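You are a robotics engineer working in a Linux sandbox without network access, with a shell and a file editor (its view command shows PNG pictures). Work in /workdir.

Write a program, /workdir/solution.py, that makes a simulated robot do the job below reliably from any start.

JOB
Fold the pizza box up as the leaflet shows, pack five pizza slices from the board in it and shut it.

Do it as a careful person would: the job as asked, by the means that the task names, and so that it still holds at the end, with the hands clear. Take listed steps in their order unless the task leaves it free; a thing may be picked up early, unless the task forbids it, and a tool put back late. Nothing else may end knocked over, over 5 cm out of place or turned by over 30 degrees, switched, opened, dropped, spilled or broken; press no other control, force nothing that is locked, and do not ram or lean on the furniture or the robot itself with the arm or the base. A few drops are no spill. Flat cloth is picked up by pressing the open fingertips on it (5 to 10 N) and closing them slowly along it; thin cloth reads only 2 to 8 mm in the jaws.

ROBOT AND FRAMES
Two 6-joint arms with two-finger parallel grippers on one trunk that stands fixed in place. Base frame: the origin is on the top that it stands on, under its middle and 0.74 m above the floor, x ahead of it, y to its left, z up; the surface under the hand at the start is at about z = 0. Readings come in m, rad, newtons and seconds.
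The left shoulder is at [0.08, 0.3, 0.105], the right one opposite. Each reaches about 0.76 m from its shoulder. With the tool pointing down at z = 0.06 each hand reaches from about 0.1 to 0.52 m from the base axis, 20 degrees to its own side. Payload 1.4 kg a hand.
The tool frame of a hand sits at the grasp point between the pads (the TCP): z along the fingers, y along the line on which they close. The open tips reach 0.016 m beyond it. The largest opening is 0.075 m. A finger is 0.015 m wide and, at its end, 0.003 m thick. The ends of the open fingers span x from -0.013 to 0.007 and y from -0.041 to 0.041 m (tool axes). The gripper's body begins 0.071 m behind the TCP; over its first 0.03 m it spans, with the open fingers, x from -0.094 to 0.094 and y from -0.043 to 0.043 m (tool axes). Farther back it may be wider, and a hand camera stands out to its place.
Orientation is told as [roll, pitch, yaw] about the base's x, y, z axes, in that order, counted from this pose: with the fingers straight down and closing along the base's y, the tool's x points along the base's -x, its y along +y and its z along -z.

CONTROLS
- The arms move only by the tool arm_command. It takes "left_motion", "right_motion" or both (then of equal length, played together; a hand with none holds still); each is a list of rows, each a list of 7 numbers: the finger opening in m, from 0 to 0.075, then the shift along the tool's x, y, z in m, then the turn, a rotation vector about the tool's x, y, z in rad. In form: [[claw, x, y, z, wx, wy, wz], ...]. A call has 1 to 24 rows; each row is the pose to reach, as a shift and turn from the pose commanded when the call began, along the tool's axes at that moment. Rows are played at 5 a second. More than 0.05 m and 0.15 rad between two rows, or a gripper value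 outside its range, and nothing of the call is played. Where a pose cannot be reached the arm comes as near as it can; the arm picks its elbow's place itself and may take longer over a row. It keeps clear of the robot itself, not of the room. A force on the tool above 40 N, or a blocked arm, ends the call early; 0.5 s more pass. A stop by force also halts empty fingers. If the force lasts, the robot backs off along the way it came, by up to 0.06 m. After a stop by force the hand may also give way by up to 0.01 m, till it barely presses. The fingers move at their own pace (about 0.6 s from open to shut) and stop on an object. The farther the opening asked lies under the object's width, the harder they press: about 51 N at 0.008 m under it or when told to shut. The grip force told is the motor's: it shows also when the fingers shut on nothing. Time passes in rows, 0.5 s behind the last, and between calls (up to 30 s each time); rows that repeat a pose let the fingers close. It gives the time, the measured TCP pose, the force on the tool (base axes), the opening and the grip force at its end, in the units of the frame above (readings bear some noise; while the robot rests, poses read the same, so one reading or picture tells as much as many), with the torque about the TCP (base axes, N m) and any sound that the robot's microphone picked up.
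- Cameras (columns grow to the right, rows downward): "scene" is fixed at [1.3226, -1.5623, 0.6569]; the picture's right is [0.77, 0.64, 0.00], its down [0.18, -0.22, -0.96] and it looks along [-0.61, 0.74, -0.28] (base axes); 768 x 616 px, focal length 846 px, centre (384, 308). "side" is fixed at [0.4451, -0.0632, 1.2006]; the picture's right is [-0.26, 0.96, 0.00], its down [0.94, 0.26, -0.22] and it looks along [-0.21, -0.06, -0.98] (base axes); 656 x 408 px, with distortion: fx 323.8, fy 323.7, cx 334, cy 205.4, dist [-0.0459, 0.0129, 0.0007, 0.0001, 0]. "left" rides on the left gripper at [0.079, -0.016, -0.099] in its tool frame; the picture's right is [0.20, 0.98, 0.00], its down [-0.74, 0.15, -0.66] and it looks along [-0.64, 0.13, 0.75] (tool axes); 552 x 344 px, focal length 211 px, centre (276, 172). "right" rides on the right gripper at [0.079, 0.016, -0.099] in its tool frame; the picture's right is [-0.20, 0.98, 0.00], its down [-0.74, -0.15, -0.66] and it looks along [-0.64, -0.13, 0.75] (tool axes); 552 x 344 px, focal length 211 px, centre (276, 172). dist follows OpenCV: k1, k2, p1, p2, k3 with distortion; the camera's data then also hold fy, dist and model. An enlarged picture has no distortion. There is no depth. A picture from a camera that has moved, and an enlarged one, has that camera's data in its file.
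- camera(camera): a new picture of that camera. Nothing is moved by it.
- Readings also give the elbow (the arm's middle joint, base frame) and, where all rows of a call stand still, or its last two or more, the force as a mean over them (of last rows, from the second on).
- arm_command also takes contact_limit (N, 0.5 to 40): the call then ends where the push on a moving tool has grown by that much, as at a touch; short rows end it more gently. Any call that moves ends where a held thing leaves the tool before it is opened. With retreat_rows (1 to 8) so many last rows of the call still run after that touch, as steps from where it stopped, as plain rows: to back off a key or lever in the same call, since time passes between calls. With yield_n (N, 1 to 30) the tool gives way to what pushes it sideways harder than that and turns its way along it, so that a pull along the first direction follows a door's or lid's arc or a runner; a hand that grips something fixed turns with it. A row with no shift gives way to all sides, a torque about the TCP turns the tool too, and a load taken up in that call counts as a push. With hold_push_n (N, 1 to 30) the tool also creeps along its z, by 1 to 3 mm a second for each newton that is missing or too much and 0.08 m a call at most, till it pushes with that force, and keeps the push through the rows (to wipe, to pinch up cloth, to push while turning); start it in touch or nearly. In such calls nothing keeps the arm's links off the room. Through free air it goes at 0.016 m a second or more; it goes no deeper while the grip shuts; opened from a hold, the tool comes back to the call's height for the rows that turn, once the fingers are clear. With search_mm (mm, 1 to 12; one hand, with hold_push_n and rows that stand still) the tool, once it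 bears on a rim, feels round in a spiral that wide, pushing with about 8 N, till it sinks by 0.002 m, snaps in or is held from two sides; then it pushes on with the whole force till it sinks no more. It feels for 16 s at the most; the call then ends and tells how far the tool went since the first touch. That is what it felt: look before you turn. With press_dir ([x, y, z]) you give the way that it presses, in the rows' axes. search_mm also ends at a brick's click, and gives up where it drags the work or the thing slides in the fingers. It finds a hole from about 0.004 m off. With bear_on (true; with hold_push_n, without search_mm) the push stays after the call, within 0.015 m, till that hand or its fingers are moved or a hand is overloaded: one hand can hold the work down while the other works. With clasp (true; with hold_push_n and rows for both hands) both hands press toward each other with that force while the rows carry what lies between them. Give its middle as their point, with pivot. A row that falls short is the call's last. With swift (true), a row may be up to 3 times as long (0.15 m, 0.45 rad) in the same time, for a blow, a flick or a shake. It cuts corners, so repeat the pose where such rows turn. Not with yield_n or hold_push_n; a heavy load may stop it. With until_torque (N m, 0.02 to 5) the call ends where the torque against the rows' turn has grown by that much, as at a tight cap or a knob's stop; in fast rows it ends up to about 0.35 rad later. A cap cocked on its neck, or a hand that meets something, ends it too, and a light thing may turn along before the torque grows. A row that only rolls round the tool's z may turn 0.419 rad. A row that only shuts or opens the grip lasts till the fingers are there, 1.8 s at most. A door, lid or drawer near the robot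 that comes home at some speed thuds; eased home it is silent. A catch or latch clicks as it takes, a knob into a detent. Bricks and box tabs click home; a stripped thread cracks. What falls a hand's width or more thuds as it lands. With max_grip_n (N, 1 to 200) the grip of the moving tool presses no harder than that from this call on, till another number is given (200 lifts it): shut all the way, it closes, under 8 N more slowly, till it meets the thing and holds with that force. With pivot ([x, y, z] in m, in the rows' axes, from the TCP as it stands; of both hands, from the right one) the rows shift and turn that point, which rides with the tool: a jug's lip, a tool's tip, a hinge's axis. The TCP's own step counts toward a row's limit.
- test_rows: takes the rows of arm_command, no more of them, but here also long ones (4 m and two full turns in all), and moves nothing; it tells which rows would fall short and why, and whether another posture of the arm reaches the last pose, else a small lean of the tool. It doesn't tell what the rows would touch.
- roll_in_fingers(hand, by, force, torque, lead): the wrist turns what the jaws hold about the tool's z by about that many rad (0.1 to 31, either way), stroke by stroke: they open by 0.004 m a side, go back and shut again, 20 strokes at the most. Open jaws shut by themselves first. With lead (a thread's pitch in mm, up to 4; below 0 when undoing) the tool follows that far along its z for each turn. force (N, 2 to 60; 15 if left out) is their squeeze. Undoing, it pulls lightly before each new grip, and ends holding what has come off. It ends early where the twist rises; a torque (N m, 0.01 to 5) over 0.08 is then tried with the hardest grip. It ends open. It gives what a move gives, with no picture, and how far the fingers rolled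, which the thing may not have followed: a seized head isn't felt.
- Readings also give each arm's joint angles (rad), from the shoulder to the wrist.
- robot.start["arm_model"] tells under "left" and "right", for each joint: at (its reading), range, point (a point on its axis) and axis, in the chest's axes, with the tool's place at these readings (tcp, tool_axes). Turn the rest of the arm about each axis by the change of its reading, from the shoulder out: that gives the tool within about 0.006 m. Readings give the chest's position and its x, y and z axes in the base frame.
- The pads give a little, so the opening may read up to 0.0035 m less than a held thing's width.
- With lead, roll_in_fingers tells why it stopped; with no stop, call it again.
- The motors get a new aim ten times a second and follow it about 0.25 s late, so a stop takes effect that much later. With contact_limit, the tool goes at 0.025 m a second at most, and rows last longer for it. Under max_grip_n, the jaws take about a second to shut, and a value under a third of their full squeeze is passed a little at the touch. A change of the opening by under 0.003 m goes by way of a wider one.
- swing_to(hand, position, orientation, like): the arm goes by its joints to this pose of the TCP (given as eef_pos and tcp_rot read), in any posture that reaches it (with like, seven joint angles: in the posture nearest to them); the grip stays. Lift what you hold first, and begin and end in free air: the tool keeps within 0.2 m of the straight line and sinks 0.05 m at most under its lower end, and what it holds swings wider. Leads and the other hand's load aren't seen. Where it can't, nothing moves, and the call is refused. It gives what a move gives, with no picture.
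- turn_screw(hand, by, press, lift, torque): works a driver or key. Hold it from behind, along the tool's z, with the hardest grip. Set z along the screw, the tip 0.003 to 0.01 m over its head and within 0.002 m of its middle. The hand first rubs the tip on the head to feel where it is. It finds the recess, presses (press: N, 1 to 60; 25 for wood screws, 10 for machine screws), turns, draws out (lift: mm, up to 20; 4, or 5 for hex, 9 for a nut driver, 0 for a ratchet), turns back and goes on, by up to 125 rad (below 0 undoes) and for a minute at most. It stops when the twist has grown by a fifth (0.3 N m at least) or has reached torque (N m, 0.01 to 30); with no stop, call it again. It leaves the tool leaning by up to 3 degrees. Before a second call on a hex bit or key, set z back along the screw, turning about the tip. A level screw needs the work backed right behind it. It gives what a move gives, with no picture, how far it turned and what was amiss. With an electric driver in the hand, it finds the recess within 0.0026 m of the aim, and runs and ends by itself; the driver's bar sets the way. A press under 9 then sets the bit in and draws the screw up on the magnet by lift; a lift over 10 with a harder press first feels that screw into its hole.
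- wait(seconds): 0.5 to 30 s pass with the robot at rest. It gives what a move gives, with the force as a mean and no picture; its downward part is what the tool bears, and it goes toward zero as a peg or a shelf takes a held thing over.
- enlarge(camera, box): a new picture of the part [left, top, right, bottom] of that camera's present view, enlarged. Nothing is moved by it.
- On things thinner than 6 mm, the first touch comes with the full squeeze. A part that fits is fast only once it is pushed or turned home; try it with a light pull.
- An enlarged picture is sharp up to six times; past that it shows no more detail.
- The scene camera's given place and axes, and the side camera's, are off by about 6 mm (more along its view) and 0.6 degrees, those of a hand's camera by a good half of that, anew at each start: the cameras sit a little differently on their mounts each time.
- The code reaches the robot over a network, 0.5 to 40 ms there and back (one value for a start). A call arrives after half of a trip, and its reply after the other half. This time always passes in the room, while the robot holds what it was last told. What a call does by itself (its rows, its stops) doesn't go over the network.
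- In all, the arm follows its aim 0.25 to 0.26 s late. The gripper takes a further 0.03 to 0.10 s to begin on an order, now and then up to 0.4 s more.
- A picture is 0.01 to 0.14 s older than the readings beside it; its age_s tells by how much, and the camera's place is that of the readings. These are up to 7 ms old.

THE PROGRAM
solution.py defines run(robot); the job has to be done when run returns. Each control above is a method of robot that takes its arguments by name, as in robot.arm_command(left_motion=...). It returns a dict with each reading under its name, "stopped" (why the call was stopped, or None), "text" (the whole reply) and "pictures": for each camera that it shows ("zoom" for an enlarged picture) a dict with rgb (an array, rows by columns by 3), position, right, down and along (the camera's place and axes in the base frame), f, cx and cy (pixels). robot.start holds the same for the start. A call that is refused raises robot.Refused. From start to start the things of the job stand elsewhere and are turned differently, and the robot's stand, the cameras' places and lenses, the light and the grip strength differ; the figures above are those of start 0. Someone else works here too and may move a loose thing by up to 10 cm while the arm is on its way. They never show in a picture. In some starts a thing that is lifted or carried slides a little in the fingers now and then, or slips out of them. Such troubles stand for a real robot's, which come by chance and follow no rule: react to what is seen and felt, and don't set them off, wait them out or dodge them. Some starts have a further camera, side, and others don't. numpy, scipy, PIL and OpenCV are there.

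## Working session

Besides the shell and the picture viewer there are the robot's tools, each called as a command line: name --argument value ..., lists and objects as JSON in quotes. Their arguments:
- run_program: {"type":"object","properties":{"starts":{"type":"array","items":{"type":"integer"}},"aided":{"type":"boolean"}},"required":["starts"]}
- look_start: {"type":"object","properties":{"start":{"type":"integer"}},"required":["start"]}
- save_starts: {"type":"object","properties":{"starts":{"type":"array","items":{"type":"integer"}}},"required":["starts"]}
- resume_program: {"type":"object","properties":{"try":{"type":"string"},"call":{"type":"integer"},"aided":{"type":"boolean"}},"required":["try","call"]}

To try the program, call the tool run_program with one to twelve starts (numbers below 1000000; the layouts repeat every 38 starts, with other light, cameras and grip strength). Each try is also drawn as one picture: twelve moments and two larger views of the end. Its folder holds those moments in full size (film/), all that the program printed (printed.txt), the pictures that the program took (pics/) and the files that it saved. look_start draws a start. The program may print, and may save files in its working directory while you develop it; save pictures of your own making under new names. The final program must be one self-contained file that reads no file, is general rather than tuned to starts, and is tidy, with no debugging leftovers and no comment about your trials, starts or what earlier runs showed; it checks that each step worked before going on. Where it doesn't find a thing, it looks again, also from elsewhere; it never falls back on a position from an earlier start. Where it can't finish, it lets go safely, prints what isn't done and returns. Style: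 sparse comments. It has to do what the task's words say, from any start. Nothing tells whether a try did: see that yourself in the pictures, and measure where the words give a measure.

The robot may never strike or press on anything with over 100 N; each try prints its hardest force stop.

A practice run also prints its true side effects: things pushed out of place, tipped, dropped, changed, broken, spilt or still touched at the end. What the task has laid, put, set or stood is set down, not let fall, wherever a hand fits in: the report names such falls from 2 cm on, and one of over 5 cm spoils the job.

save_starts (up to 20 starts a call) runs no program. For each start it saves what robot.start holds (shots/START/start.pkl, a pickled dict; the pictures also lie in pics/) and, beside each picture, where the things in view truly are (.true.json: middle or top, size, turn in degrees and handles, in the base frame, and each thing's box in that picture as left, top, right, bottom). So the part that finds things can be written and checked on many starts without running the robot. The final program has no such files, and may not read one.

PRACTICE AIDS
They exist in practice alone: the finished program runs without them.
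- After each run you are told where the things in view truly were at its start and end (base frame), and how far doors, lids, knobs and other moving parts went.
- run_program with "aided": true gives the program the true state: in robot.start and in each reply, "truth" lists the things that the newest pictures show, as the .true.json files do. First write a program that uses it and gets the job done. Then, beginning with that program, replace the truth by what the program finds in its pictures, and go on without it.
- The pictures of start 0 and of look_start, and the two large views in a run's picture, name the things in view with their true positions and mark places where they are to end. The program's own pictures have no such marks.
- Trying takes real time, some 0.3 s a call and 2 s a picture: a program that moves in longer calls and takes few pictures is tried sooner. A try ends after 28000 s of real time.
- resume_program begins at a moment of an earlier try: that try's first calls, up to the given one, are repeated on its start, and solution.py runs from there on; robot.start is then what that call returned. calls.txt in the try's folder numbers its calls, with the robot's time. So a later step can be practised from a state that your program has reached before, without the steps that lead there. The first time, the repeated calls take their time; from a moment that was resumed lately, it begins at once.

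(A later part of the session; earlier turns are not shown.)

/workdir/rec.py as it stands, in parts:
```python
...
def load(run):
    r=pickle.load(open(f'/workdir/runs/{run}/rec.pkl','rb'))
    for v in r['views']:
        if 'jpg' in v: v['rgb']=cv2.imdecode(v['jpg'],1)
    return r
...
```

```bash
cd /workdir && cat src/rig.py; cat t_sl.py; cat seg.sh; cat rec.py; cat state.py; cat src/e18.py
```

```text
STIFFNESS = vec(200, 220, 220, 13.2, 11, 10)
OPEN = 0.075


class Snag(Exception):
    """A move that did not go as planned."""


class Overload(Snag):
    """A move that was stopped by force."""


def other(hand):
    return HANDS[1 - HANDS.index(hand)]


def tip_pose(point, R, side=0.0):
    """The tool pose that puts the fingertips' middle (or the spot `side` along the tool's y) at the point."""
    return pose(point - R @ vec(0, side, TIP), R)


class Step:
    """One aim of a hand: true tool pose, opening asked, a force to exert at a point, and the opening expected."""

    def __init__(self, T, jaw, force=(0, 0, 0), at=None, span=None):
        self.T, self.jaw, self.span = T, jaw, jaw if span is None else span
        self.at = apply(T, (0, 0, TIP)) if at is None else at
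        self.wrench = np.r_[force, np.cross(self.at - T[:3, 3], force)]

    def placed(self, frame, vigour=1.0):
        return Step(frame @ self.T, self.jaw, vigour * frame[:3, :3] @ self.wrench[:3], apply(frame, self.at), self.span)


class Rig:
    """Moves the hands in true coordinates, allowing for the arms' errors and softness."""

    def __init__(self, robot):
        self.robot, self.now = robot, robot.start
        self.lenses = {name: View(name, picture, None) for name, picture in robot.start['pictures'].items()}
        self.fixed = [name for name in self.lenses if name not in HANDS]
        self.world = World(robot.start)
        self.command, self.aim, self.synced = {}, {}, {}
        self.carrying, self.clicks = None, 0
        for hand in HANDS:
            self.rebase(hand, min(OPEN, self.now[hand + '_width']))

    def call(self, name, **args):
        reply = getattr(self.robot, name)(**args)
        if 'left_eef_pos' in reply:
            self.clicks += sum(line.count('click') for line in reply['text'].splitlines() if line.startswith('heard'))
            self.now = reply
        return reply

    def tool(self, hand):
        return self.world.tool(hand, self.now)

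    def width(self, hand):
        return self.now[hand + '_width']

    def gripping(self, hand):
        return self.now[hand + '_gripper_force'] > 1

    def posture(self, hand, T=None):
        return self.world.chain[hand].joints([self.aim[hand].T if T is None else T])[0][0]

    def balls(self, hand):
        return arm_balls(self.world.chain[hand], self.posture(hand), self.width(hand))

    def rebase(self, hand, jaw):
        self.command[hand], self.aim[hand], self.synced[hand] = read_pose(self.now, hand), Step(self.tool(hand), jaw), False

    def motor_poses(self, hand, steps):
        chain = self.world.chain[hand]
        out = []
        for step, q in zip(steps, self.world.motor_joints(hand, [s.T for s in steps])):
            if step.wrench.any():
                q = q + chain.jacobian(q).T @ step.wrench / STIFFNESS
            out.append(chain.forward(np.clip(q, chain.range[:, 0] + 0.03, chain.range[:, 1] - 0.03)))
        return out

    def between(self, hand, steps, pace, twist):
        """Fills in rows between the steps, so that none is longer than pace (m) and twist (rad)."""
        out, a = [], self.aim[hand]
        for b in steps:
            jaw = a.jaw if abs(b.jaw - a.jaw) < 0.0032 and b.jaw > 0 else b.jaw
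            d, angle = gap(a.T, b.T)
            n = max(1, math.ceil(max(d / pace, angle / twist, np.abs(b.wrench - a.wrench)[:3].max() / 5) - 0.01))
            for s in np.arange(1, n + 1) / n:
                out.append(Step(blend(a.T, b.T, s), jaw))
                out[-1].wrench = a.wrench + s * (b.wrench - a.wrench)
            a = out[-1]
        return out

    def move(self, hand, *steps, pace=0.03, twist=0.145, rest=0, **options):
        rows = self.between(hand, steps, pace, twist)
        rows += rows[-1:] * rest
        todo = list(zip(self.motor_poses(hand, rows), rows))
        while todo:
            part, last = [], self.command[hand]
            while todo and len(part) < 24:
                T, row = todo[0]
                d, angle = gap(last, T)
                n = math.ceil(max(d / 0.049, angle / 0.149))
                last = blend(last, T, 1 / n) if n > 1 else todo.pop(0)[0]
                part.append((last, row))
            shifts = [inv(self.command[hand]) @ T for T, _ in part]
            motion = [[float(np.clip(row.jaw, 0, OPEN)), *D[:3, 3].tolist(), *rotvec(D[:3, :3]).tolist()]
                      for D, (_, row) in zip(shifts, part)]
            reply = self.call('arm_command', **{hand + '_motion': motion}, **options)
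            self.command[hand], self.aim[hand] = part[-1]
            slip = re.search(r'row (\d+).*held thing left', reply['stopped'] or '')
            if slip and self.carrying != hand:
                todo = part[int(slip[1]):] + todo
                self.command = {h: read_pose(self.now, h) for h in HANDS}
            elif reply['stopped'] or any('out of reach' in key for key in reply):
                for h in HANDS if reply['stopped'] else [hand]:
                    self.rebase(h, self.aim[h].jaw)
                raise (Overload if 'force' in (reply['stopped'] or '') else Snag)(reply['stopped'] or 'out of reach')

    def swing(self, hand, T):
        M = self.motor_poses(hand, [Step(T, 0)])[0]
        like = np.insert(self.posture(hand, M), 2, 0).tolist()
        orientation = Rotation.from_matrix(M[:3, :3] @ DOWN).as_euler('xyz').tolist()
        try:
            reply = self.call('swing_to', hand=hand, position=M[:3, 3].tolist(), orientation=orientation, like=like)
        except self.robot.Refused:
            return
        if reply['stopped']:
            self.rebase(hand, self.aim[hand].jaw)
            raise Snag(reply['stopped'])
        self.command[hand], self.aim[hand], self.synced[hand] = M, Step(T, self.aim[hand].jaw), True

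    def feel(self, hand, step, spot, height, stay=0):
        """Touches down with this spot of the tool on something of known height. Gives the error that remains."""
        self.move(hand, Step(shifted(step.T, 0.006 * Z), step.jaw), rest=1)
        free = self.now[hand + '_force'][2]
        for dz in np.arange(0, -0.022, -0.003):
            self.move(hand, Step(shifted(step.T, dz * Z), step.jaw, -7 * Z), pace=0.004, rest=1)
            push = self.now[hand + '_force'][2] - free
            if push > 3.5:
                break
        else:
            raise Snag('nothing under the finger')
        height -= 0.00015 * push
        self.world.felt(hand, self.now, spot, height, 0.0007)
        here = self.tool(hand)
        self.aim[hand] = Step(here, step.jaw, -7 * Z)
        for force in (11, 15, 19, 22, 25):
            if self.now[hand + '_force'][2] - free < stay:
                self.move(hand, Step(here, step.jaw, -force * Z), rest=1)
        return apply(here, spot)[2] - height

    def view(self, camera, around=None, half=0.3):
        if around is None:
            return View(camera, self.call('camera', camera=camera)['pictures'][camera], self.now)
        whole = self.lenses[camera]
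        centre, depth = whole.project(self.world.eye(whole), np.asarray(around, float))
        size = np.minimum(whole.size, whole.size / whole.size[0] * 2 * half * whole.f / depth)
        corner = np.clip(centre - size / 2, 0, whole.size - size)
        box = [int(a) for a in (*corner, *(corner + size))]
        return View(camera, self.call('enlarge', camera=camera, box=box)['pictures']['zoom'], self.now)
import pickle,sys,numpy as np
d=pickle.load(open(f'runs/{sys.argv[1]}/rec.pkl','rb'))
t0,t1=float(sys.argv[2]),float(sys.argv[3]); h=sys.argv[4]
last=None
for i,r in enumerate(d['record']):
    rep=r['reply']; t=rep.get('truth') or []
    if not t0<=rep['time']<=t1: continue
    sl=[x for x in t if 'slice' in x['name']]
    s=' '.join(f"{','.join(str(int(round(a*1000))) for a in x['centre'])}/{int(x['size'][2]*1000)}" for x in sl)
    print(i,round(rep['time'],1),r['name'][:5],[k[0] for k in r['args'] if 'motion' in k],r['args'].get('max_grip_n',''),'p',np.round(np.array(rep[h+'_eef_pos'])*1000).astype(int),'w',round(rep[h+'_width']*1000,1),'g',rep[h+'_gripper_force'],'F',np.round(rep[h+'_force']).astype(int),s if s!=last else '')
    last=s
print([(v['call'],v['camera'][:2],round(v['reply']['time'])) for v in d['views'] if t0<=v['reply']['time']<=t1])
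#!/bin/bash
# seg.sh run pattern [nth]
awk -v p="$2" -v k="${3:-1}" '/^#/{f=0; if (index($0,p)) {n++; if (n==k) f=1}} f' runs/$1/log.txt | grep -v "TEXT" | sed -E 's/ cpu [0-9.]+//; s/stopped: stopped in //; s/the force on the tool passed its limit//; s/\(the readings.*//' | grep -v '^SNAG stopped' | cut -c1-130
import sys,pickle,cv2,numpy as np
def load(run):
    r=pickle.load(open(f'/workdir/runs/{run}/rec.pkl','rb'))
    for v in r['views']:
        if 'jpg' in v: v['rgb']=cv2.imdecode(v['jpg'],1)
    return r
if __name__=='__main__':
    r=load(sys.argv[1]); a,b=int(sys.argv[2]),int(sys.argv[3]); cam=sys.argv[4] if len(sys.argv)>4 else 'scene'
    cols=int(sys.argv[5]) if len(sys.argv)>5 else 3
    W=1440//cols
    t=[]
    for v in r['views']:
        if a<=v['call']<=b and (cam=='all' or v['camera']==cam or (cam=='hand' and v['camera'] in('left','right'))):
            im=cv2.resize(v['rgb'],(W,int(W*0.75)),interpolation=cv2.INTER_AREA).copy(); cv2.putText(im,f"{v['call']} {v['job']}",(4,16),0,0.5,(255,255,0),1); t.append(im)
    while len(t)%cols: t.append(t[0]*0)
    cv2.imwrite('/workdir/pics/m.png',np.vstack([np.hstack(t[i:i+cols]) for i in range(0,len(t),cols)])[...,::-1])
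"""Rebuilds the packer's state at a recorded view."""
import pickle, sys, time
for f in 'geom kin card body world space rig ops site plan jobs sight packer'.split():
    exec(compile(open(f'/workdir/src/{f}.py').read(), f'src/{f}.py', 'exec'))
np.set_printoptions(suppress=True, precision=1, linewidth=200)
class Bot:
    class Refused(Exception): pass
def state(run, call, R=None):
    R = R or pickle.load(open(f'/workdir/runs/{run}/rec.pkl', 'rb'))
    v = [v for v in R['views'] if v['call'] <= call][-1]
    b = Bot(); b.start = R['start']
    p = Packer(b)
    p.world.x, p.world.P = v['x'].copy(), v['P'].copy()
    vars(p.site).update(v['site']); p.packed = v['packed']
    p.now = v['reply']
    for h in HANDS: p.rebase(h, p.width(h))
    p.latched = locked(p.world.folds()); p.R, p.v = R, v
    return p


def run(robot):
    variant('e33', [dict(limit=1700), dict(no_side=1, limit=1700), dict(limit=1700)])
    SNAP.update(['shut'])
    logged_run(robot)
```

```bash
cd /workdir && for s in 20 21 22 24 25 26 42 47 51 56; do echo == $s; python3 brief.py 049 $s | tr '|' '\n' | grep -E "pack|shut|shift|raise lid" | cut -c1-110 | tr '\n' '|' | cut -c1-1500; echo; done
```

```text
== 20
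 940 raise lid r: back42>13,lid12>-1 | 1008 pack0 slice l: SNAG(no slice in the fingers) | 1034 pack0 slice l: | 1062 pack1 slice l: | 1086 pack2 slice l: SNAG(no slice in the fingers) | 1104 pack2 slice l: SNAG(no slice in the fingers) | 1117 pack2 slice l: | 1144 pack3 slice l: SNAG(stopped in row 1 (left ha) | 1160 pack3 slice l: SNAG(no slice in the fingers) | 1173 pack3 slice l: | 1201 pack4 slice l: SNAG(no slice in the fingers) | 1216 pack4 slice l: SNAG(no slice in the fingers) | 1229 pack4 slice l: SNAG(no slice in the fingers) | 1279 raise lid r: back59>20 | 1310 pack4 slice l: SNAG(no slice in the fingers) | 1335 pack4 slice l: | 1358 shut lid l: SNAG(51 N) L2 lid17 | 1393 shut lid l: SNAG(the card does not yield) L2 [lid:53~43] back36,lid93>74,flap95>-3,inner90,rim90 | 1521 shut lid l: lid43 | 1593 shut lid l: SNAG(42 N) L4 [flap:56~-2 lid:44~52] lid61 | 1631 shut lid l: SNAG(the box is not where it w) L2 lid52 | 1656 shut lid l: SNAG(40 N) L4 lid62 |

== 21
 832 raise lid r: back62>21 | 870 pack0 slice r: SNAG(no slice in the fingers) | 890 pack0 slice r:  | 923 pack1 slice r: | 950 pack2 slice r: SNAG(no slice in the fingers) | 968 pack2 slice r: SNAG(stopped in row 4 (right h) | 988 pack2 slice r: | 1009 pack3 slice r: SNAG(no slice in the fingers) | 1027 pack3 slice r: SNAG(no slice in the fingers) | 1045 pack3 slice l: | 1072 pack4 slice r: SNAG(no slice in the fingers) | 1100 pack4 slice r: SNAG(no slice in the fingers) | 1118 pack4 slice r: SNAG(no slice in the fingers) | 1154 pack4 slice r: | 1178 shut lid r: SNAG(45 N) lid14 |

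== 22
 785 raise lid r: back60>20 | 817 pack0 slice r: SNAG(no slice in the fingers) | 839 pack0 slice r: SNAG(no slice in the fingers) | 857 pack0 slice r: SNAG(no slice in the fingers) | 894 pack0 slice r: | 923 pack1 slice r: SNAG(no slice in the fingers) | 941 pack1 slice r: SNAG(no slice in the fingers) | 959 pack1 slice l: SNAG(no slice in the fingers) | 999 pack1 slice r: SNAG(no slice in the fingers) | 1017 pack1 slice r: SNAG(no slice in the fingers) | 1029 pack1 slice r: SNAG(no slice in the fingers) | 1066 pack1 slice r: SNAG(no slice in the fingers) | 1085 pack1 slice r: SNAG(no slice in the fingers) | STUCK the step "pack1 slice" did not succeed |

== 24
 915 raise lid r: back62>19 | 947 pack0 slice r: SNAG(stopped in row 4 (right h) | 972 pack0 slice r:  | 1000 pack1 slice r: SNAG(stopped in row 4 (right h) | 1019 pack1 slice r: SNAG(no slice in the fingers) | 1037 pack1 slice r: | 1063 pack2 slice r: SNAG(no slice in the fingers) | 1081 pack2 slice r: SNAG(no slice in the fingers) | 1099 pack2 slice r: SNAG(no slice in the fingers) | 1136 pack2 slice r: SNAG(no slice in the fingers) | 1155 pack2 slice r: SNAG(no slice in the fingers) | 1172 pack2 slice r: | 1194 pack3 slice r: | 1218 pack4 slice r: | 1238 shut lid r: SNAG(46 N) SNAG(45 N) SNAG(43 N) SNAG(the card does not yield) L2 lid51>50,flap120 | 1308 shut lid r: SNAG(the card does not yield) L2 back46,flap82>-7,lid94>77 | 1454 shut lid r: SNAG(41 N) L2 [flap:10~-7] lid62 | 1488 shut lid r: L3 back64,lid56>47 | 1544 shut lid r: SNAG(51 N) lid63 | 1592 shut lid r: SNAG(64 N)  |

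== 25
 744 raise lid l: back50>16 | 775 pack0 slice l: SNAG(no slice in the fingers) [wing+:89~95] | 793 pack0 slice l: | 812 pack1 slice l: SNAG(no slice in the fingers) [wing+:89~95] | 826 pack1 slice l: SNAG(no slice in the fingers) [wing+:88~95] | 839 pack1 slice l: | 875 pack2 slice l: SNAG(no slice in the fingers) | 890 pack2 slice l: | 917 pack3 slice l: SNAG(no slice in the fingers) | 952 pack4 slice l: SNAG(no slice in the fingers) SNAG(no slice in the fingers) | 977 pack4 slice l: | 1004 shut lid r: lid95,flap99>85 |

== 26
 897 raise lid l: back50>16 | 931 pack0 slice l: | 953 pack1 slice l: SNAG(no slice in the fingers) | 972 pack1 slice l: SNAG(no slice in the fingers) | 985 pack1 slice l: SNAG(no slice in the fingers) | 1017 pack1 slice l: SNAG(no slice in the fingers) | 1031 pack1 slice l: SNAG(no slice in the fingers) | 1043 pack1 slice l: SNAG(no slice in the fingers) | 1077 pack1 slice l: SNAG(no slice in the fingers) | 1093 pack1 slice l: SNAG(no slice in the fingers) | STUCK the step "pack1 slice" did not succeed |

== 42
 835 raise lid r: back60>20 | 871 pack0 slice r: SNAG(stopped in row 4 (right h) | 894 pack0 slice r: SNAG(no slice in the fingers) | 913 pack0 slice r: SNAG(no slice in the fingers) | 950 pack0 slice r: SNAG(no slice in the fingers) | 970 pack0 slice r: SNAG(no slice in the fingers) | 992 pack0 slice r: SNAG(no slice in the fingers) | 1028 pack0 slice r: SNAG(no slice in the fingers) | 1046 pack0 slice r: SNAG(no slice in the fingers) | STUCK the step "pack0 slice" did not succeed |

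== 47
 870 raise lid r: back60>19 | 903 pack0 slice r: SNAG(no slice in the fingers) | 920 pack0 slice r: SNAG(no slice in the fingers) | 938 pack0 slice r: SNAG(no slice in the fingers) | 972 pack0 slice r: SNAG(no slice in the fingers) | 982 pack0 slice r: | 1009 pack1 slice r: | 1035 pack2 slice r: SNAG(no slice in the fingers) | 1048 pack2 slice r: SNAG(no slice in the fingers) | 1065 pack2 slice r: SNAG(no slice in the fingers) | 1094 pack2 slice r: SNAG(no slice in the fingers) | 1118 pack2 slice r:  | 1138 pack3 slice r: SNAG(stopped in row 1 (right h) | 1161 pack3 slice r: | 1185 pack4 slice r: | 1204 shut lid r: lid93,flap99>87 |

== 51
 795 raise lid r: back58>18 | 837 pack0 slice r: lid-1 | 861 pack1 slice r: | 881 pack2 slice r: SNAG(no slice in the fingers) | 912 pack2 slice r: SNAG(stopped in row 1 (right h) | 930 pack2 slice r: SNAG(no slice in the fingers) | 941 pack2 slice r: | 960 pack3 slice r: SNAG(no slice in the fingers) | 978 pack3 slice r: SNAG(no slice in the fingers) | 994 pack3 slice l: SNAG(no slice in the fingers) | 1030 pack3 slice r: SNAG(no slice in the fingers) | 1047 pack3 slice r: SNAG(no slice in the fingers) | 1065 pack3 slice l: SNAG(no slice in the fingers) | 1102 pack3 slice r: SNAG(no slice in the fingers) | 1119 pack3 slice r: SNAG(no slice in the fingers) | STUCK the step "pack3 slice" did not succeed |

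== 56
 717 raise lid l: back58>20 | 751 pack0 slice l: SNAG(no slice in the fingers) | 765 pack0 slice l: SNAG(no slice in the fingers) | 776 pack0 slice l: SNAG(no slice in the fingers) | 807 pack0 slice l: SNAG(no slice in the fingers) | 821 pack0 slice l: SNAG(no slice in the fingers) | 832 pack0 slice l: SNAG(no slice in the fingers) | 870 pack0 slice l: SNAG(no slice in the fingers) | 884 pack0 slice l: SNAG(no slice in the fingers) | STUCK the step "pack0 slice" did not succeed |
```

```bash
cd /workdir && python3 t_sl.py 049_start56 740 900 left | cut -c1-250 | grep -v "camer\|enlar" | head -70; ls runs/049_start56; grep -i -E "broke|broken" -r runs/049_start56/*.txt | head
```

```text
294 742.7 arm_c ['l']  p [395 114 136] w 2.5 g 14.3 F [ 4 -2 -1] 462,352,22/20 637,304,22/20 610,376,22/20 578,446,22/20 491,274,22/20
295 745.4 arm_c ['l']  p [444  78 122] w 36.5 g 0.0 F [ 0  0 -2] 
296 748.1 arm_c ['r']  p [442  79 122] w 36.5 g 0.1 F [ 0  0 -2] 
297 750.8 arm_c ['l'] 200 p [447 341 177] w 75.0 g 0.0 F [ 0  0 -1] 
298 753.4 arm_c ['r'] 200 p [447 340 178] w 75.0 g 0.1 F [ 1  0 -1] 
299 754.9 arm_c ['l'] 200 p [463 354  88] w 66.0 g 0.1 F [-6  0 -1] 
300 756.9 arm_c ['l']  p [462 356  40] w 66.0 g 0.1 F [0 0 1] 
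301 760.1 arm_c ['l'] 6 p [463 356  39] w 37.9 g 0.3 F [ 0 -1  0] 461,355,22/20 637,304,22/20 610,376,22/20 578,446,22/20 491,274,22/20
302 761.8 arm_c ['l'] 200 p [472 357  97] w 58.0 g 0.1 F [-5  0 -1] 
303 763.1 swing []  p [473 357  99] w 58.0 g 0.0 F [-4  0 -2] 
304 764.7 arm_c ['l'] 200 p [447 344 175] w 75.0 g 0.1 F [4 1 2] 
305 766.8 arm_c ['l'] 200 p [462 357  88] w 66.1 g 0.1 F [-5 -1 -1] 
306 768.7 arm_c ['l']  p [460 359  39] w 66.1 g 0.2 F [ 0 -1  0] 
307 772.1 arm_c ['l'] 6 p [460 358  39] w 35.3 g 0.1 F [ 0 -1  0] 460,357,22/20 637,304,22/20 610,376,22/20 578,446,22/20 491,274,22/20
308 773.6 arm_c ['l'] 200 p [470 359  98] w 55.4 g 0.1 F [-6 -1 -2] 
309 774.9 swing []  p [467 359  98] w 55.4 g 0.1 F [2 0 0] 
310 776.4 arm_c ['l'] 200 p [447 340 176] w 74.9 g 0.1 F [3 1 2] 
311 778.5 arm_c ['l'] 200 p [462 358  86] w 66.1 g 0.2 F [-5 -1 -1] 
312 780.5 arm_c ['l']  p [458 360  38] w 66.1 g 0.1 F [ 0 -1  1] 
313 783.6 arm_c ['l'] 6 p [459 360  37] w 34.9 g 0.5 F [2 0 1] 459,359,22/20 637,304,22/20 610,376,22/20 578,446,22/20 491,274,22/20
314 785.4 arm_c ['l'] 200 p [464 361  97] w 55.2 g 0.2 F [1 0 1] 
315 786.6 swing []  p [463 361  97] w 55.2 g 0.1 F [1 0 0] 
316 788.1 arm_c ['l'] 200 p [451 342 176] w 74.6 g 0.0 F [3 2 3] 
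317 798.6 arm_c ['l'] 200 p [174 128  87] w 45.1 g 0.1 F [ 2 -1  1] 
318 802.3 arm_c ['l'] 40 p [175 130  47] w 9.0 g 36.4 F [0 1 0] 
319 805.2 arm_c ['l']  p [304 161  46] w 9.0 g 36.9 F [-3  1  0] 
320 806.9 arm_c ['l']  p [310 159  89] w 34.8 g 0.1 F [ 0  0 -2] 
321 809.9 arm_c ['l'] 200 p [454 356  86] w 65.9 g 0.1 F [-4 -1 -2] 
322 811.8 arm_c ['l']  p [454 359  37] w 65.9 g 0.0 F [0 1 1] 
323 814.9 arm_c ['l'] 6 p [454 360  36] w 34.9 g 0.4 F [1 0 0] 458,361,22/20 637,304,22/20 610,376,22/20 578,446,22/20 491,274,22/20
324 816.6 arm_c ['l'] 200 p [450 356  93] w 55.0 g 0.1 F [-2  0 -2] 
325 818.3 arm_c ['r'] 200 p [450 356  94] w 55.0 g 0.1 F [-1  0 -2] 
326 819.6 swing []  p [449 357  94] w 55.0 g 0.1 F [4 0 1] 
327 820.9 arm_c ['l'] 200 p [451 343 176] w 75.1 g 0.0 F [ 0  0 -1] 
328 822.8 arm_c ['l'] 200 p [454 358  87] w 65.7 g 0.0 F [0 0 2] 
329 824.7 arm_c ['l']  p [451 364  38] w 65.7 g 0.1 F [ 0 -1  1] 
330 827.6 arm_c ['l'] 6 p [453 364  37] w 35.6 g 0.0 F [-1  0  0] 456,365,22/20 637,304,22/20 610,376,22/20 578,446,22/20 491,274,22/20
331 829.3 arm_c ['l'] 200 p [447 360  92] w 55.7 g 0.0 F [ 0  0 -2] 
332 830.5 swing []  p [446 360  93] w 55.7 g 0.2 F [ 0  0 -2] 
333 831.8 arm_c ['l'] 200 p [450 342 177] w 74.5 g 0.1 F [ 0  0 -2] 
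334 833.9 arm_c ['l'] 200 p [457 368  89] w 65.7 g 0.0 F [-4 -1 -1] 
335 835.8 arm_c ['l']  p [454 368  40] w 65.7 g 0.1 F [2 0 2] 
336 838.9 arm_c ['l'] 6 p [455 367  39] w 35.0 g 0.2 F [ 2 -1  1] 455,367,22/20 637,304,22/20 610,376,22/20 578,446,22/20 491,274,22/20
337 840.7 arm_c ['l'] 200 p [458 368  97] w 54.8 g 0.1 F [-4 -1 -2] 
338 842.0 swing []  p [459 368  99] w 54.8 g 0.1 F [-5 -1 -2] 
339 843.9 arm_c ['l'] 200 p [447 343 177] w 74.9 g 0.1 F [2 0 1] 
340 851.0 swing []  p [447 343 177] w 74.9 g 0.1 F [2 0 1] 
341 852.9 arm_c ['r'] 200 p [447 343 177] w 74.9 g 0.0 F [3 0 0] 
342 857.6 arm_c ['l'] 200 p [169  97  88] w 44.6 g 0.0 F [1 0 1] 
343 861.3 arm_c ['l'] 40 p [170  99  49] w 2.1 g 53.4 F [-1 -1  0] 
344 866.6 arm_c ['l']  p [335 -32  48] w 2.1 g 53.5 F [ 3 -2  2] 
345 868.3 arm_c ['l']  p [366  10  47] w 2.1 g 53.1 F [ 4 -3  2] 
346 870.5 arm_c ['l']  p [370   9  89] w 35.3 g 0.2 F [ 0  0 -1] 
347 874.6 arm_c ['l'] 200 p [456 367  89] w 66.2 g 0.1 F [-5 -1 -2] 
348 876.7 arm_c ['l']  p [453 369  39] w 66.2 g 0.1 F [-4 -1  0] 
349 879.8 arm_c ['l'] 6 p [454 370  39] w 35.3 g 0.8 F [ 2 -1  1] 454,369,22/20 637,304,22/20 610,376,22/20 578,446,22/20 491,274,22/20
350 881.5 arm_c ['l'] 200 p [455 369  97] w 55.4 g 0.1 F [-2  0 -1] 
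351 882.8 swing []  p [454 370  98] w 55.4 g 0.2 F [-3  0  0] 
352 884.5 arm_c ['l'] 200 p [447 341 176] w 74.9 g 0.1 F [ 4 -1  3] 
353 886.4 arm_c ['l'] 200 p [450 367  88] w 65.9 g 0.1 F [ 0 -1  2] 
354 888.3 arm_c ['l']  p [448 369  37] w 65.9 g 0.0 F [ 0 -1  2] 
355 891.4 arm_c ['l'] 6 p [451 370  36] w 35.1 g 0.6 F [-4  0 -1] 453,371,22/20 637,304,22/20 610,376,22/20 578,446,22/20 491,274,22/20
356 893.1 arm_c ['l'] 200 p [444 366  91] w 55.2 g 0.0 F [-1  1 -1] 
357 894.5 swing []  p [444 366  93] w 55.2 g 0.0 F [-2  0 -2] 
358 896.4 arm_c ['l'] 200 p [452 342 176] w 74.9 g 0.1 F [ 0  0 -2] 
[(424, 'le', 745), (425, 'sc', 745), (428, 'le', 751), (429, 'sc', 751), (432, 'le', 755), (436, 'le', 762), (437, 'sc', 762), (440, 'le', 765), (441, 'sc', 765), (443, 'le', 767), (447, 'le', 774), (448, 'sc', 774), (451, 'le', 776), (452, 'sc', 776
calls.txt
film
film.png
log.txt
pics
printed.txt
rec.pkl
solution.py
```

```bash
cd /workdir && tail -5 runs/049_start56/printed.txt | cut -c1-400; python3 rec.py 049_start56 428 520 left 4; python3 - <<'E'
import pickle
d=pickle.load(open('/workdir/runs/049_start56/rec.pkl','rb'))
for i in (301,307,355):
    r=d['record'][i]; print(r['args']); print([x for x in r['reply']['truth'] if 'slice' in x['name']][0]); print(r['reply']['text'][:1500])
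E
```

```text
Not done: the step "pack0 slice" did not succeed; 0 of 5 slices are packed.
{'left_motion': [[0.035, 0.0, 0.0, 0.0, 0.0, 0.0, 0.0], [0.035, 0.0, 0.0, 0.0, 0.0, 0.0, 0.0], [0.035, 0.0, 0.0, 0.0, 0.0, 0.0, 0.0], [0.035, 0.0, 0.0, 0.0, 0.0, 0.0, 0.0]], 'max_grip_n': 6}
{'name': 'pizza slice', 'centre': [0.461, 0.355, 0.022], 'size': [0.042, 0.105, 0.02], 'yaw': 116.0, 'tilt': 0, 'foot_top_z': [0.012, 0.032]}Traceback (most recent call last):
  File "<stdin>", line 4, in <module>
KeyError: 'text'
```

View /workdir/pics/m.png

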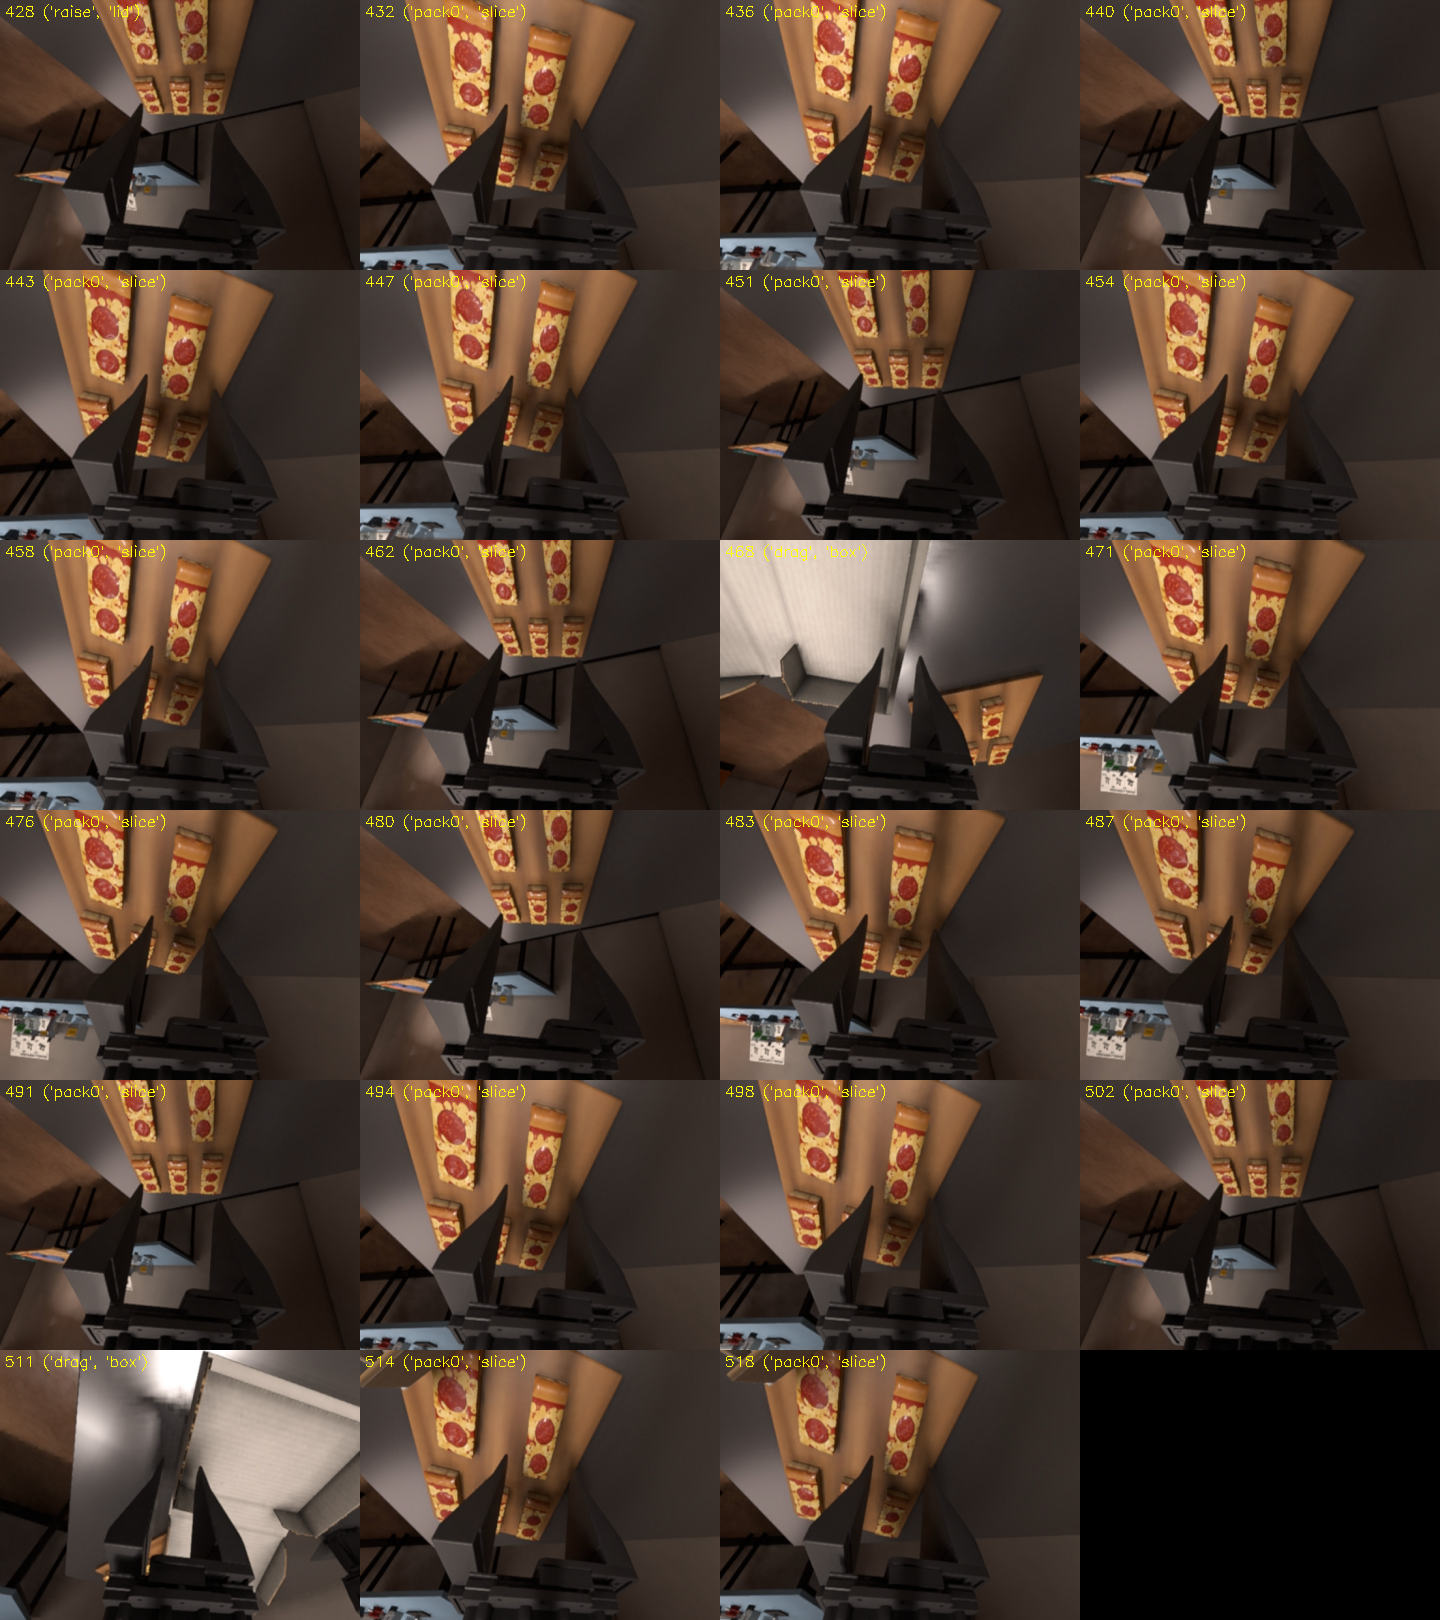

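```bash
cd /workdir && sed -n 1,60p src/sight.py | head -120; grep -n "def find_slices" -A45 src/sight.py; grep -n "class View" -A32 src/world.py
```

```text
class Plan:
    """A level raster in a frame's x and y, onto which pictures are laid."""

    def __init__(self, frame, low, high, cell, height=0.0):
        self.frame, self.low, self.cell = frame, vec(*low), cell
        self.xy = np.stack(np.meshgrid(*[np.arange(a, b + cell / 2, cell) for a, b in zip(low, high)], indexing='ij'), -1)
        self.points = apply(frame, np.insert(self.xy, 2, height, 2))

    def lay(self, world, view):
        """The log colours of the cells, and which of them are in sight."""
        uv, depth = view.project(world.eye(view), self.points)
        colour = view.sample(view.log, uv)
        seen = ~np.isnan(colour[..., 0]) & (depth > 0.04) & (view.sample(world.robot_mask(view), uv, 1) == 0)
        return np.nan_to_num(colour, nan=4.0), seen


    def fall(self, value, seen, blur):
        """The direction in which a value drops from cell to cell, as complex numbers of up to unit size."""
        g = -(ndimage.gaussian_filter(value, 0.7, (1, 0)) + 1j * ndimage.gaussian_filter(value, 0.7, (0, 1)))
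        return ndimage.gaussian_filter(g / (np.abs(g) + 0.07) * ndimage.binary_erosion(seen, iterations=2), blur / self.cell)

    def match(self, field, spots, weights, headings):
        """How well a pattern of weights at spots (x + iy) suits the field, for each heading and each cell as its origin."""
        shape = [fft.next_fast_len(n + int(np.abs(spots).max() / self.cell)) for n in field.shape]
        spectrum, out = fft.fft2(field, shape), []
        for spin in np.exp(1j * np.asarray(headings)):
            kernel, p = np.zeros(shape, np.complex64), np.round(spots * spin / self.cell)
            np.add.at(kernel, (p.real.astype(int), p.imag.astype(int)), weights * (spin if np.iscomplexobj(weights) else 1))
            out.append(fft.ifft2(spectrum * fft.fft2(kernel).conj()).real[:field.shape[0], :field.shape[1]])
        return np.array(out)

    def peaks(self, score, headings, apart):
        """The best places in turn, as score and pose, each this far from those before it."""
        best, which = score.max(0), score.argmax(0)
        while best.max() > -np.inf:
            i = np.unravel_index(best.argmax(), best.shape)
            yield best[i], self.frame @ flat_pose(*self.xy[i], headings[which[i]])
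            best[np.linalg.norm(self.xy - self.xy[i], axis=2) < apart] = -np.inf


def warmth(colour):
    return colour[..., 0] - colour[..., 2]


def outline_places(world, views, plan, value, outline, normals, headings):
    """Places where the value drops outward all along this outline."""
    field, count, spots, normals = 0, 1, outline @ (1, 1j), normals @ (1, 1j)
    for view in views:
        colour, seen = plan.lay(world, view)
        weight = 0.5 if view.camera == 'scene' else 1
        field, count = field + weight * plan.fall(value(colour), seen, 0.012 if view.camera in HANDS else 0.008), count + weight * seen
    sides = [np.round(np.angle(normals) / rad(90)) % 4 == k for k in range(4)]
    score = sum(np.sqrt(np.maximum(plan.match(field / count, spots[side], normals[side], headings) / side.sum(), 0) + 0.01) for side in sides)
    return plan.peaks(score, headings, 0.05)


def blank_places(world, views):
    beyond = MARK_XY + 0.012 * MARK_NORMAL
123:def find_slices(world, view, near, half, ground):
124-    """The slices that this view shows lying at this height around a point: worth of the sighting, and pose."""
125-    plan = Plan(pose((*near[:2], ground)), (-half, -half), (half, half), 0.004, SLICE[2])
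126-    colour, seen = plan.lay(world, view)
127-    red = ndimage.binary_opening(seen & (yellowness(colour) < -0.25) & (colour[..., 0] - colour[..., 1] > 0.4), np.ones((3, 3)))
128-    if not red.any():
129-        return []
130-    plan = Plan(plan.frame, plan.xy[red].min(0) - 0.06, plan.xy[red].max(0) + 0.06, 0.004, SLICE[2])
131-    colour, seen = plan.lay(world, view)
132-    found, eye, headings = [], world.eye(view), np.radians(np.arange(0, 360, 12))
133-    for score, T in itertools.islice(plan.peaks(plan.match(yellowness(colour) * seen, SPOTS, TOPPING, headings), headings, 0.036), 10):
134-        if score < 0.25 * TOPPING @ TOPPING:
135-            break
136-        fits = [optimize.minimize(lambda p: -slice_fit(view, eye, T @ flat_pose(*p))[0], start, method='Nelder-Mead',
137-                                  options=dict(initial_simplex=start + np.diag([0.003, 0.003, 0.08, 0])[:, :3], xatol=0.01, fatol=0.002))
138-                for start in (vec(0, 0, 0), vec(0, -0.018, math.pi))]
139-        T = T @ flat_pose(*min(fits, key=lambda fit: fit.fun).x)
140-        like, seen = slice_fit(view, eye, T)
141-        if like > 0.5 and seen > 0.5:
142-            found.append((like * seen, T))
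143-    return distinct(found)
144-
145-
146-def distinct(sightings):
147-    kept = []
148-    for worth, T in sorted(sightings, key=lambda s: -s[0]):
149-        if all(outside(U, SLICE, T[:3, 3]) > 0.012 for _, U in kept):
150-            kept.append((worth, T))
151-    return kept
152-
153-
154-def find_table(world, views, board):
155-    """The rectangle around the robot that is as grey as its top, with the warmer floor outside."""
156-    plan = Plan(np.eye(4), (-1, -1), (1, 1), 0.008)
157-    votes, count = np.zeros((2, *plan.xy.shape[:2]))
158-    near = (np.linalg.norm(plan.xy - (0.1, 0), axis=2) < 0.5)
159-    for view in views:
160-        colour, seen = plan.lay(world, view)
161-        seen &= (np.linalg.norm(plan.xy, axis=2) < 0.9) & (plan.xy[..., 0] > -0.1) & (outside(board, BOARD, plan.xy) > 0.02)
162-        if (seen & near).sum() > 50:
163-            warm = ndimage.median_filter(warmth(colour), 3)
164-            grey = min(0.25, np.percentile(warm[seen & near], 30))
165-            weight = seen * (0.4 if view.camera == 'scene' else 1)
166-            votes, count = votes + weight * np.clip((grey + 0.17 - warm) / 0.1, -1, 1), count + weight
167-    votes = votes / (count + 0.3) + 0.5 * (outside(board, BOARD, plan.xy) < 0.02)
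168-    middle, best = len(votes) // 2, (-np.inf,)
29:class View:
30-    """One picture, with the robot's readings at that time."""
31-
32-    def __init__(self, camera, picture, reply):
33-        self.camera, self.reply = camera, reply
34-        self.rgb = picture['rgb']
35-        self.f, self.centre = picture['f'], vec(picture['cx'], picture['cy']) - 0.5
36-        if 'dist' in picture:
37-            K = np.array([[self.f, 0, self.centre[0]], [0, picture.get('fy', self.f), self.centre[1]], [0, 0, 1]])
38-            K2 = K.copy()
39-            K2[1, 1] = self.f
40-            self.rgb = cv2.undistort(self.rgb, K, np.array(picture['dist'], float), None, K2)
41-        u, _, vt = np.linalg.svd(np.column_stack([picture['right'], picture['down'], picture['along']]))
42-        self.told = pose(picture['position'], u @ vt)
43-        self.log = np.log(self.rgb.astype(np.float32) + 12)
44-        self.gray, self.warm = self.log.mean(2), self.log[..., 0] - self.log[..., 2]
45-        self.size = vec(*self.gray.shape[::-1])
46-        self.slip = np.zeros(6)
47-        self.hidden = None
48-
49-    @functools.cached_property
50-    def gradient(self):
51-        return np.dstack(np.gradient(cv2.GaussianBlur(self.gray, (0, 0), 0.8))[::-1])
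52-
53-    def project(self, eye, points):
54-        q = (points - eye[:3, 3]) @ eye[:3, :3]
55-        return q[..., :2] / np.maximum(q[..., 2:], 1e-3) * self.f + self.centre, q[..., 2]
56-
57-    def within(self, uv, margin=0):
58-        return ((uv > margin) & (uv < self.size - 1 - margin)).all(-1)
59-
60-    def sample(self, image, uv, outside=np.nan):
61-        uv = np.clip(uv, -1e4, 1e4).astype(np.float32)
```

```bash
cd /workdir && cat > t_gr.py <<'E'
import pickle,sys,glob,numpy as np
for f in sorted(glob.glob(f'runs/{sys.argv[1]}_*/rec.pkl')):
    d=pickle.load(open(f,'rb')); R=d['record']; out=[]
    for i,r in enumerate(R):
        m=r['args'].get('max_grip_n',200)
        if m<7.9:
            h=[k[:-7] for k in r['args'] if 'motion' in k][0]
            s=f"[{m} {r['reply']['time']-R[i-1]['reply']['time']:.1f}s]"
            for q in R[i:i+8]:
                if h+'_motion' in q['args'] and q['args'][h+'_motion'][-1][0]>0.04: break
                s+=f" {q['reply'][h+'_width']*1000:.1f}/{q['reply'][h+'_gripper_force']:.0f}"
            out.append(f"   {r['reply']['time']:.0f} {s}")
    if out: print(f); print('\n'.join(out[:int(sys.argv[2])]))
E
python3 t_gr.py 048 7; python3 t_gr.py 049 7 | head -50
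```

```text
runs/048_start48/rec.pkl
   922 [5.5 3.3s] 33.4/7 33.4/7 33.4/6 33.4/6 33.4/6 33.7/7
   951 [5.5 3.6s] 32.9/7 32.9/7 32.9/7 32.9/7 32.9/7 32.8/8
   980 [5.5 2.9s] 36.8/4 36.8/3 36.8/4 36.8/4 36.8/3 36.8/4
   1012 [5.5 3.7s] 34.6/6 34.6/5 34.6/6 34.6/6
   1032 [5.5 3.1s] 35.8/4 35.8/4 35.8/4 35.8/4 35.8/4 35.8/4
   1064 [5.5 3.4s] 33.7/7 33.7/8 33.7/7 33.7/7
   1116 [5.5 3.6s] 33.4/8 33.4/8 33.4/8 33.4/8 33.4/8 33.4/8
runs/049_start20/rec.pkl
   1029 [6 3.2s] 37.8/0
   1042 [6 3.5s] 33.3/6 35.3/0 35.3/0 35.3/0 35.3/0 35.3/0
   1072 [6 3.2s] 35.4/5 35.4/4 35.4/4 35.4/4 35.4/5 35.4/4
   1099 [6 3.4s] 35.0/0
   1112 [6 3.3s] 38.1/0
   1125 [6 3.3s] 33.4/6 34.4/0 34.4/0 34.4/0 34.4/0 34.1/0
   1155 [6 3.1s] 34.2/10 37.3/0
runs/049_start21/rec.pkl
   882 [6 3.4s] 38.2/0
   900 [6 3.2s] 33.9/5 32.5/6 34.7/0 34.7/0 34.7/0 34.7/0
   934 [6 3.5s] 33.2/6 34.7/0 34.7/0 34.7/0 34.7/0
   960 [6 3.3s] 38.2/0
   979 [6 3.7s] 35.8/4 35.0/0 35.0/0 35.0/0 35.0/0 35.0/0 35.0/0
   999 [6 3.4s] 33.7/7 35.5/4 35.5/4 35.5/4 35.5/4
   1019 [6 3.4s] 37.9/0
runs/049_start22/rec.pkl
   831 [6 3.4s] 35.3/0
   849 [6 3.3s] 37.5/0
   867 [6 3.5s] 38.4/0
   907 [6 3.5s] 36.3/7 35.2/0 35.2/0 35.2/0 35.2/0
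   933 [6 3.1s] 35.0/0
   951 [6 3.1s] 35.5/0
   973 [6 3.1s] 35.4/0
runs/049_start24/rec.pkl
   959 [6 3.1s] 36.8/4 35.1/0
   984 [6 3.3s] 33.5/7 34.8/0 34.8/0 34.8/0 34.8/0
   1012 [6 3.3s] 37.2/4 32.6/0
   1030 [6 3.1s] 37.9/0
   1048 [6 3.3s] 37.5/4 34.7/0 34.7/0 34.7/0 34.7/0
   1073 [6 3.6s] 35.4/0
   1091 [6 3.2s] 37.6/0
runs/049_start25/rec.pkl
   788 [6 3.3s] 37.6/0
   800 [6 3.5s] 35.2/4 35.2/5 35.2/5 35.1/5 35.3/5
   821 [6 3.3s] 37.6/0
   835 [6 3.4s] 38.2/0
   848 [6 3.6s] 37.6/1 35.4/3 35.4/4 35.4/4 35.4/3
   884 [6 3.2s] 37.6/0
   898 [6 3.3s] 33.6/6 34.7/0 34.7/0 34.7/0 34.7/0 34.6/0
runs/049_start26/rec.pkl
   938 [6 3.3s] 34.5/5 35.2/4 35.2/4 35.2/4 35.2/4 35.2/4
   967 [6 3.3s] 35.4/0
   980 [6 3.2s] 35.3/1
   992 [6 3.2s] 35.0/1
   1026 [6 3.1s] 34.8/1
   1038 [6 3.6s] 35.5/0
   1052 [6 4.0s] 35.3/1
runs/049_start42/rec.pkl
   883 [6 3.1s] 37.9/4 35.1/0
```

```bash
cd /workdir && ls runs | cut -d_ -f1 | uniq -c | tail -30 | tr '\n' ' '; for r in runs/0[234]*; do g=$(grep -h "max_grip_n" $r/solution.py 2>/dev/null | grep -E "Step\(T, (0|SNUG)\), rest=[0-9]+, max_grip_n" | grep -v near | sed -E 's/.*rest=/rest=/'); echo "$(basename $r | cut -d_ -f1) $g"; done | uniq; python3 t_gr.py 047 12 | cut -c1-60 | head -70
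```

```text
      1 020       1 021       1 022       4 023       1 024       1 025       1 026       1 027       1 028       1 029       1 030       4 031       5 032       8 033       5 034       1 035       6 036       4 037       4 038       2 039      12 040      12 041      12 042      12 043      12 044      10 045      10 046      12 047      12 048      12 049 020 
021 
022 
023 
024 
025 
026 
027 
028 
029 
030 
031 
032 
033 
034 
035 
036 
037 rest=5, max_grip_n=OPT.get('bite', 16))
038 rest=5, max_grip_n=OPT.get('bite', 16))
039 rest=5, max_grip_n=OPT.get('bite', 16))
rest=0, max_grip_n=f)
039 rest=5, max_grip_n=OPT.get('bite', 16))
rest=0, max_grip_n=f)
040 rest=3, max_grip_n=OPT.get('bite', 6.5))
041 rest=3, max_grip_n=OPT.get('bite', 6.5))
042 rest=3, max_grip_n=OPT.get('bite', 6.5))
043 rest=3, max_grip_n=OPT.get('bite', 6.5))
044 rest=3, max_grip_n=OPT.get('bite', 6.5))
045 rest=3, max_grip_n=OPT.get('bite', 6.5))
046 rest=3, max_grip_n=OPT.get('bite', 6.5))
047 rest=3, max_grip_n=OPT.get('bite', 6.5))
048 rest=3, max_grip_n=5.5)
049 rest=3, max_grip_n=6)
runs/047_start0/rec.pkl
   893 [6.5 3.1s] 34.8/5 34.8/5 34.8/5 34.8/5 34.8/6
   921 [6.5 3.1s] 33.8/7 33.8/7 33.8/7 33.8/6 33.8/7 33.8/6
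   952 [6.5 3.3s] 34.6/6 34.6/6 34.6/5 34.6/5 34.6/5 34.6/5
   983 [6.5 3.5s] 34.5/7 34.3/8 34.3/8 34.3/7 34.3/7 34.3/7
   1030 [6.5 3.3s] 34.7/5 34.7/5 34.7/5 34.7/5 34.7/5
runs/047_start10/rec.pkl
   900 [6.5 3.3s] 34.0/6 34.0/6 34.0/6 34.0/6 34.0/6 34.0/6
   930 [6.5 3.6s] 35.4/5 35.4/4 35.4/5 35.4/4 35.4/4 35.4/4
   962 [6.5 3.1s] 35.2/5 35.2/5 35.2/4 35.5/5
   986 [6.5 3.4s] 34.4/6 34.4/6 34.4/5 34.4/6 34.4/5 34.4/5
   1019 [6.5 2.9s] 37.4/6 31.2/7 31.2/7 31.3/8
   1044 [6.5 3.3s] 33.3/4 33.2/4 33.2/4 33.3/5
   1069 [6.5 3.9s] 30.6/8 30.6/8 30.6/8 30.6/8
   1088 [6.5 3.5s] 31.3/6 31.3/6 31.3/6 31.3/6 31.3/6 31.3/6
   1123 [6.5 3.3s] 35.5/4 35.5/4 35.5/4 35.5/4
   1163 [6.5 3.3s] 34.6/6 34.6/6 34.6/6 34.6/5 34.6/5 34.6/5
runs/047_start17/rec.pkl
   824 [6.5 3.1s] 33.4/7 33.4/6 33.4/7 33.4/6 33.4/7
   844 [6.5 3.1s] 34.3/7 34.3/6 34.3/5 34.3/6 34.3/6
   865 [6.5 3.2s] 34.5/6 34.5/6 34.5/5 34.5/6 34.5/5 34.5/6 
   896 [6.5 3.1s] 34.8/5 34.8/5 34.8/5 34.8/5 34.8/6
   918 [6.5 3.4s] 34.3/6 34.3/6 34.3/6 34.3/6 34.3/6
runs/047_start2/rec.pkl
   830 [6.5 3.4s] 34.6/5 34.6/5 34.6/6 34.6/6 34.6/6
   849 [6.5 3.3s] 34.7/5 34.7/5 34.7/5 34.7/5 34.7/5
   874 [6.5 3.3s] 34.8/5 34.8/5 34.8/6 34.8/5 34.8/5 34.8/5
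   901 [6.5 3.3s] 33.5/6 33.5/6 33.5/6 33.5/7 33.5/7
   927 [6.5 3.1s] 33.6/7 33.6/7 33.6/8 33.6/7 33.6/7 33.6/7
runs/047_start5/rec.pkl
   896 [6.5 5.3s] 0.0/44 19.8/0 19.8/0
   911 [6.5 3.1s] 35.0/5 35.0/5 35.0/5 35.0/5
   930 [6.5 3.3s] 34.2/6 34.2/5 34.2/6 34.2/5 34.2/6
   952 [6.5 3.5s] 33.9/6 33.8/5 33.8/5 33.8/5 33.8/5 33.8/5
   988 [6.5 3.3s] 33.5/8 33.5/7 33.5/7 33.5/7 33.5/7 33.5/7
   1020 [6.5 3.3s] 34.7/5 34.7/6 34.7/6 34.7/6 34.7/5 34.5/6
   1050 [6.5 3.3s] 33.2/7 33.5/7 33.4/7 33.4/7
   1072 [6.5 3.3s] 34.2/5 34.2/5 34.2/6 34.2/6 34.2/5 34.2/6
```

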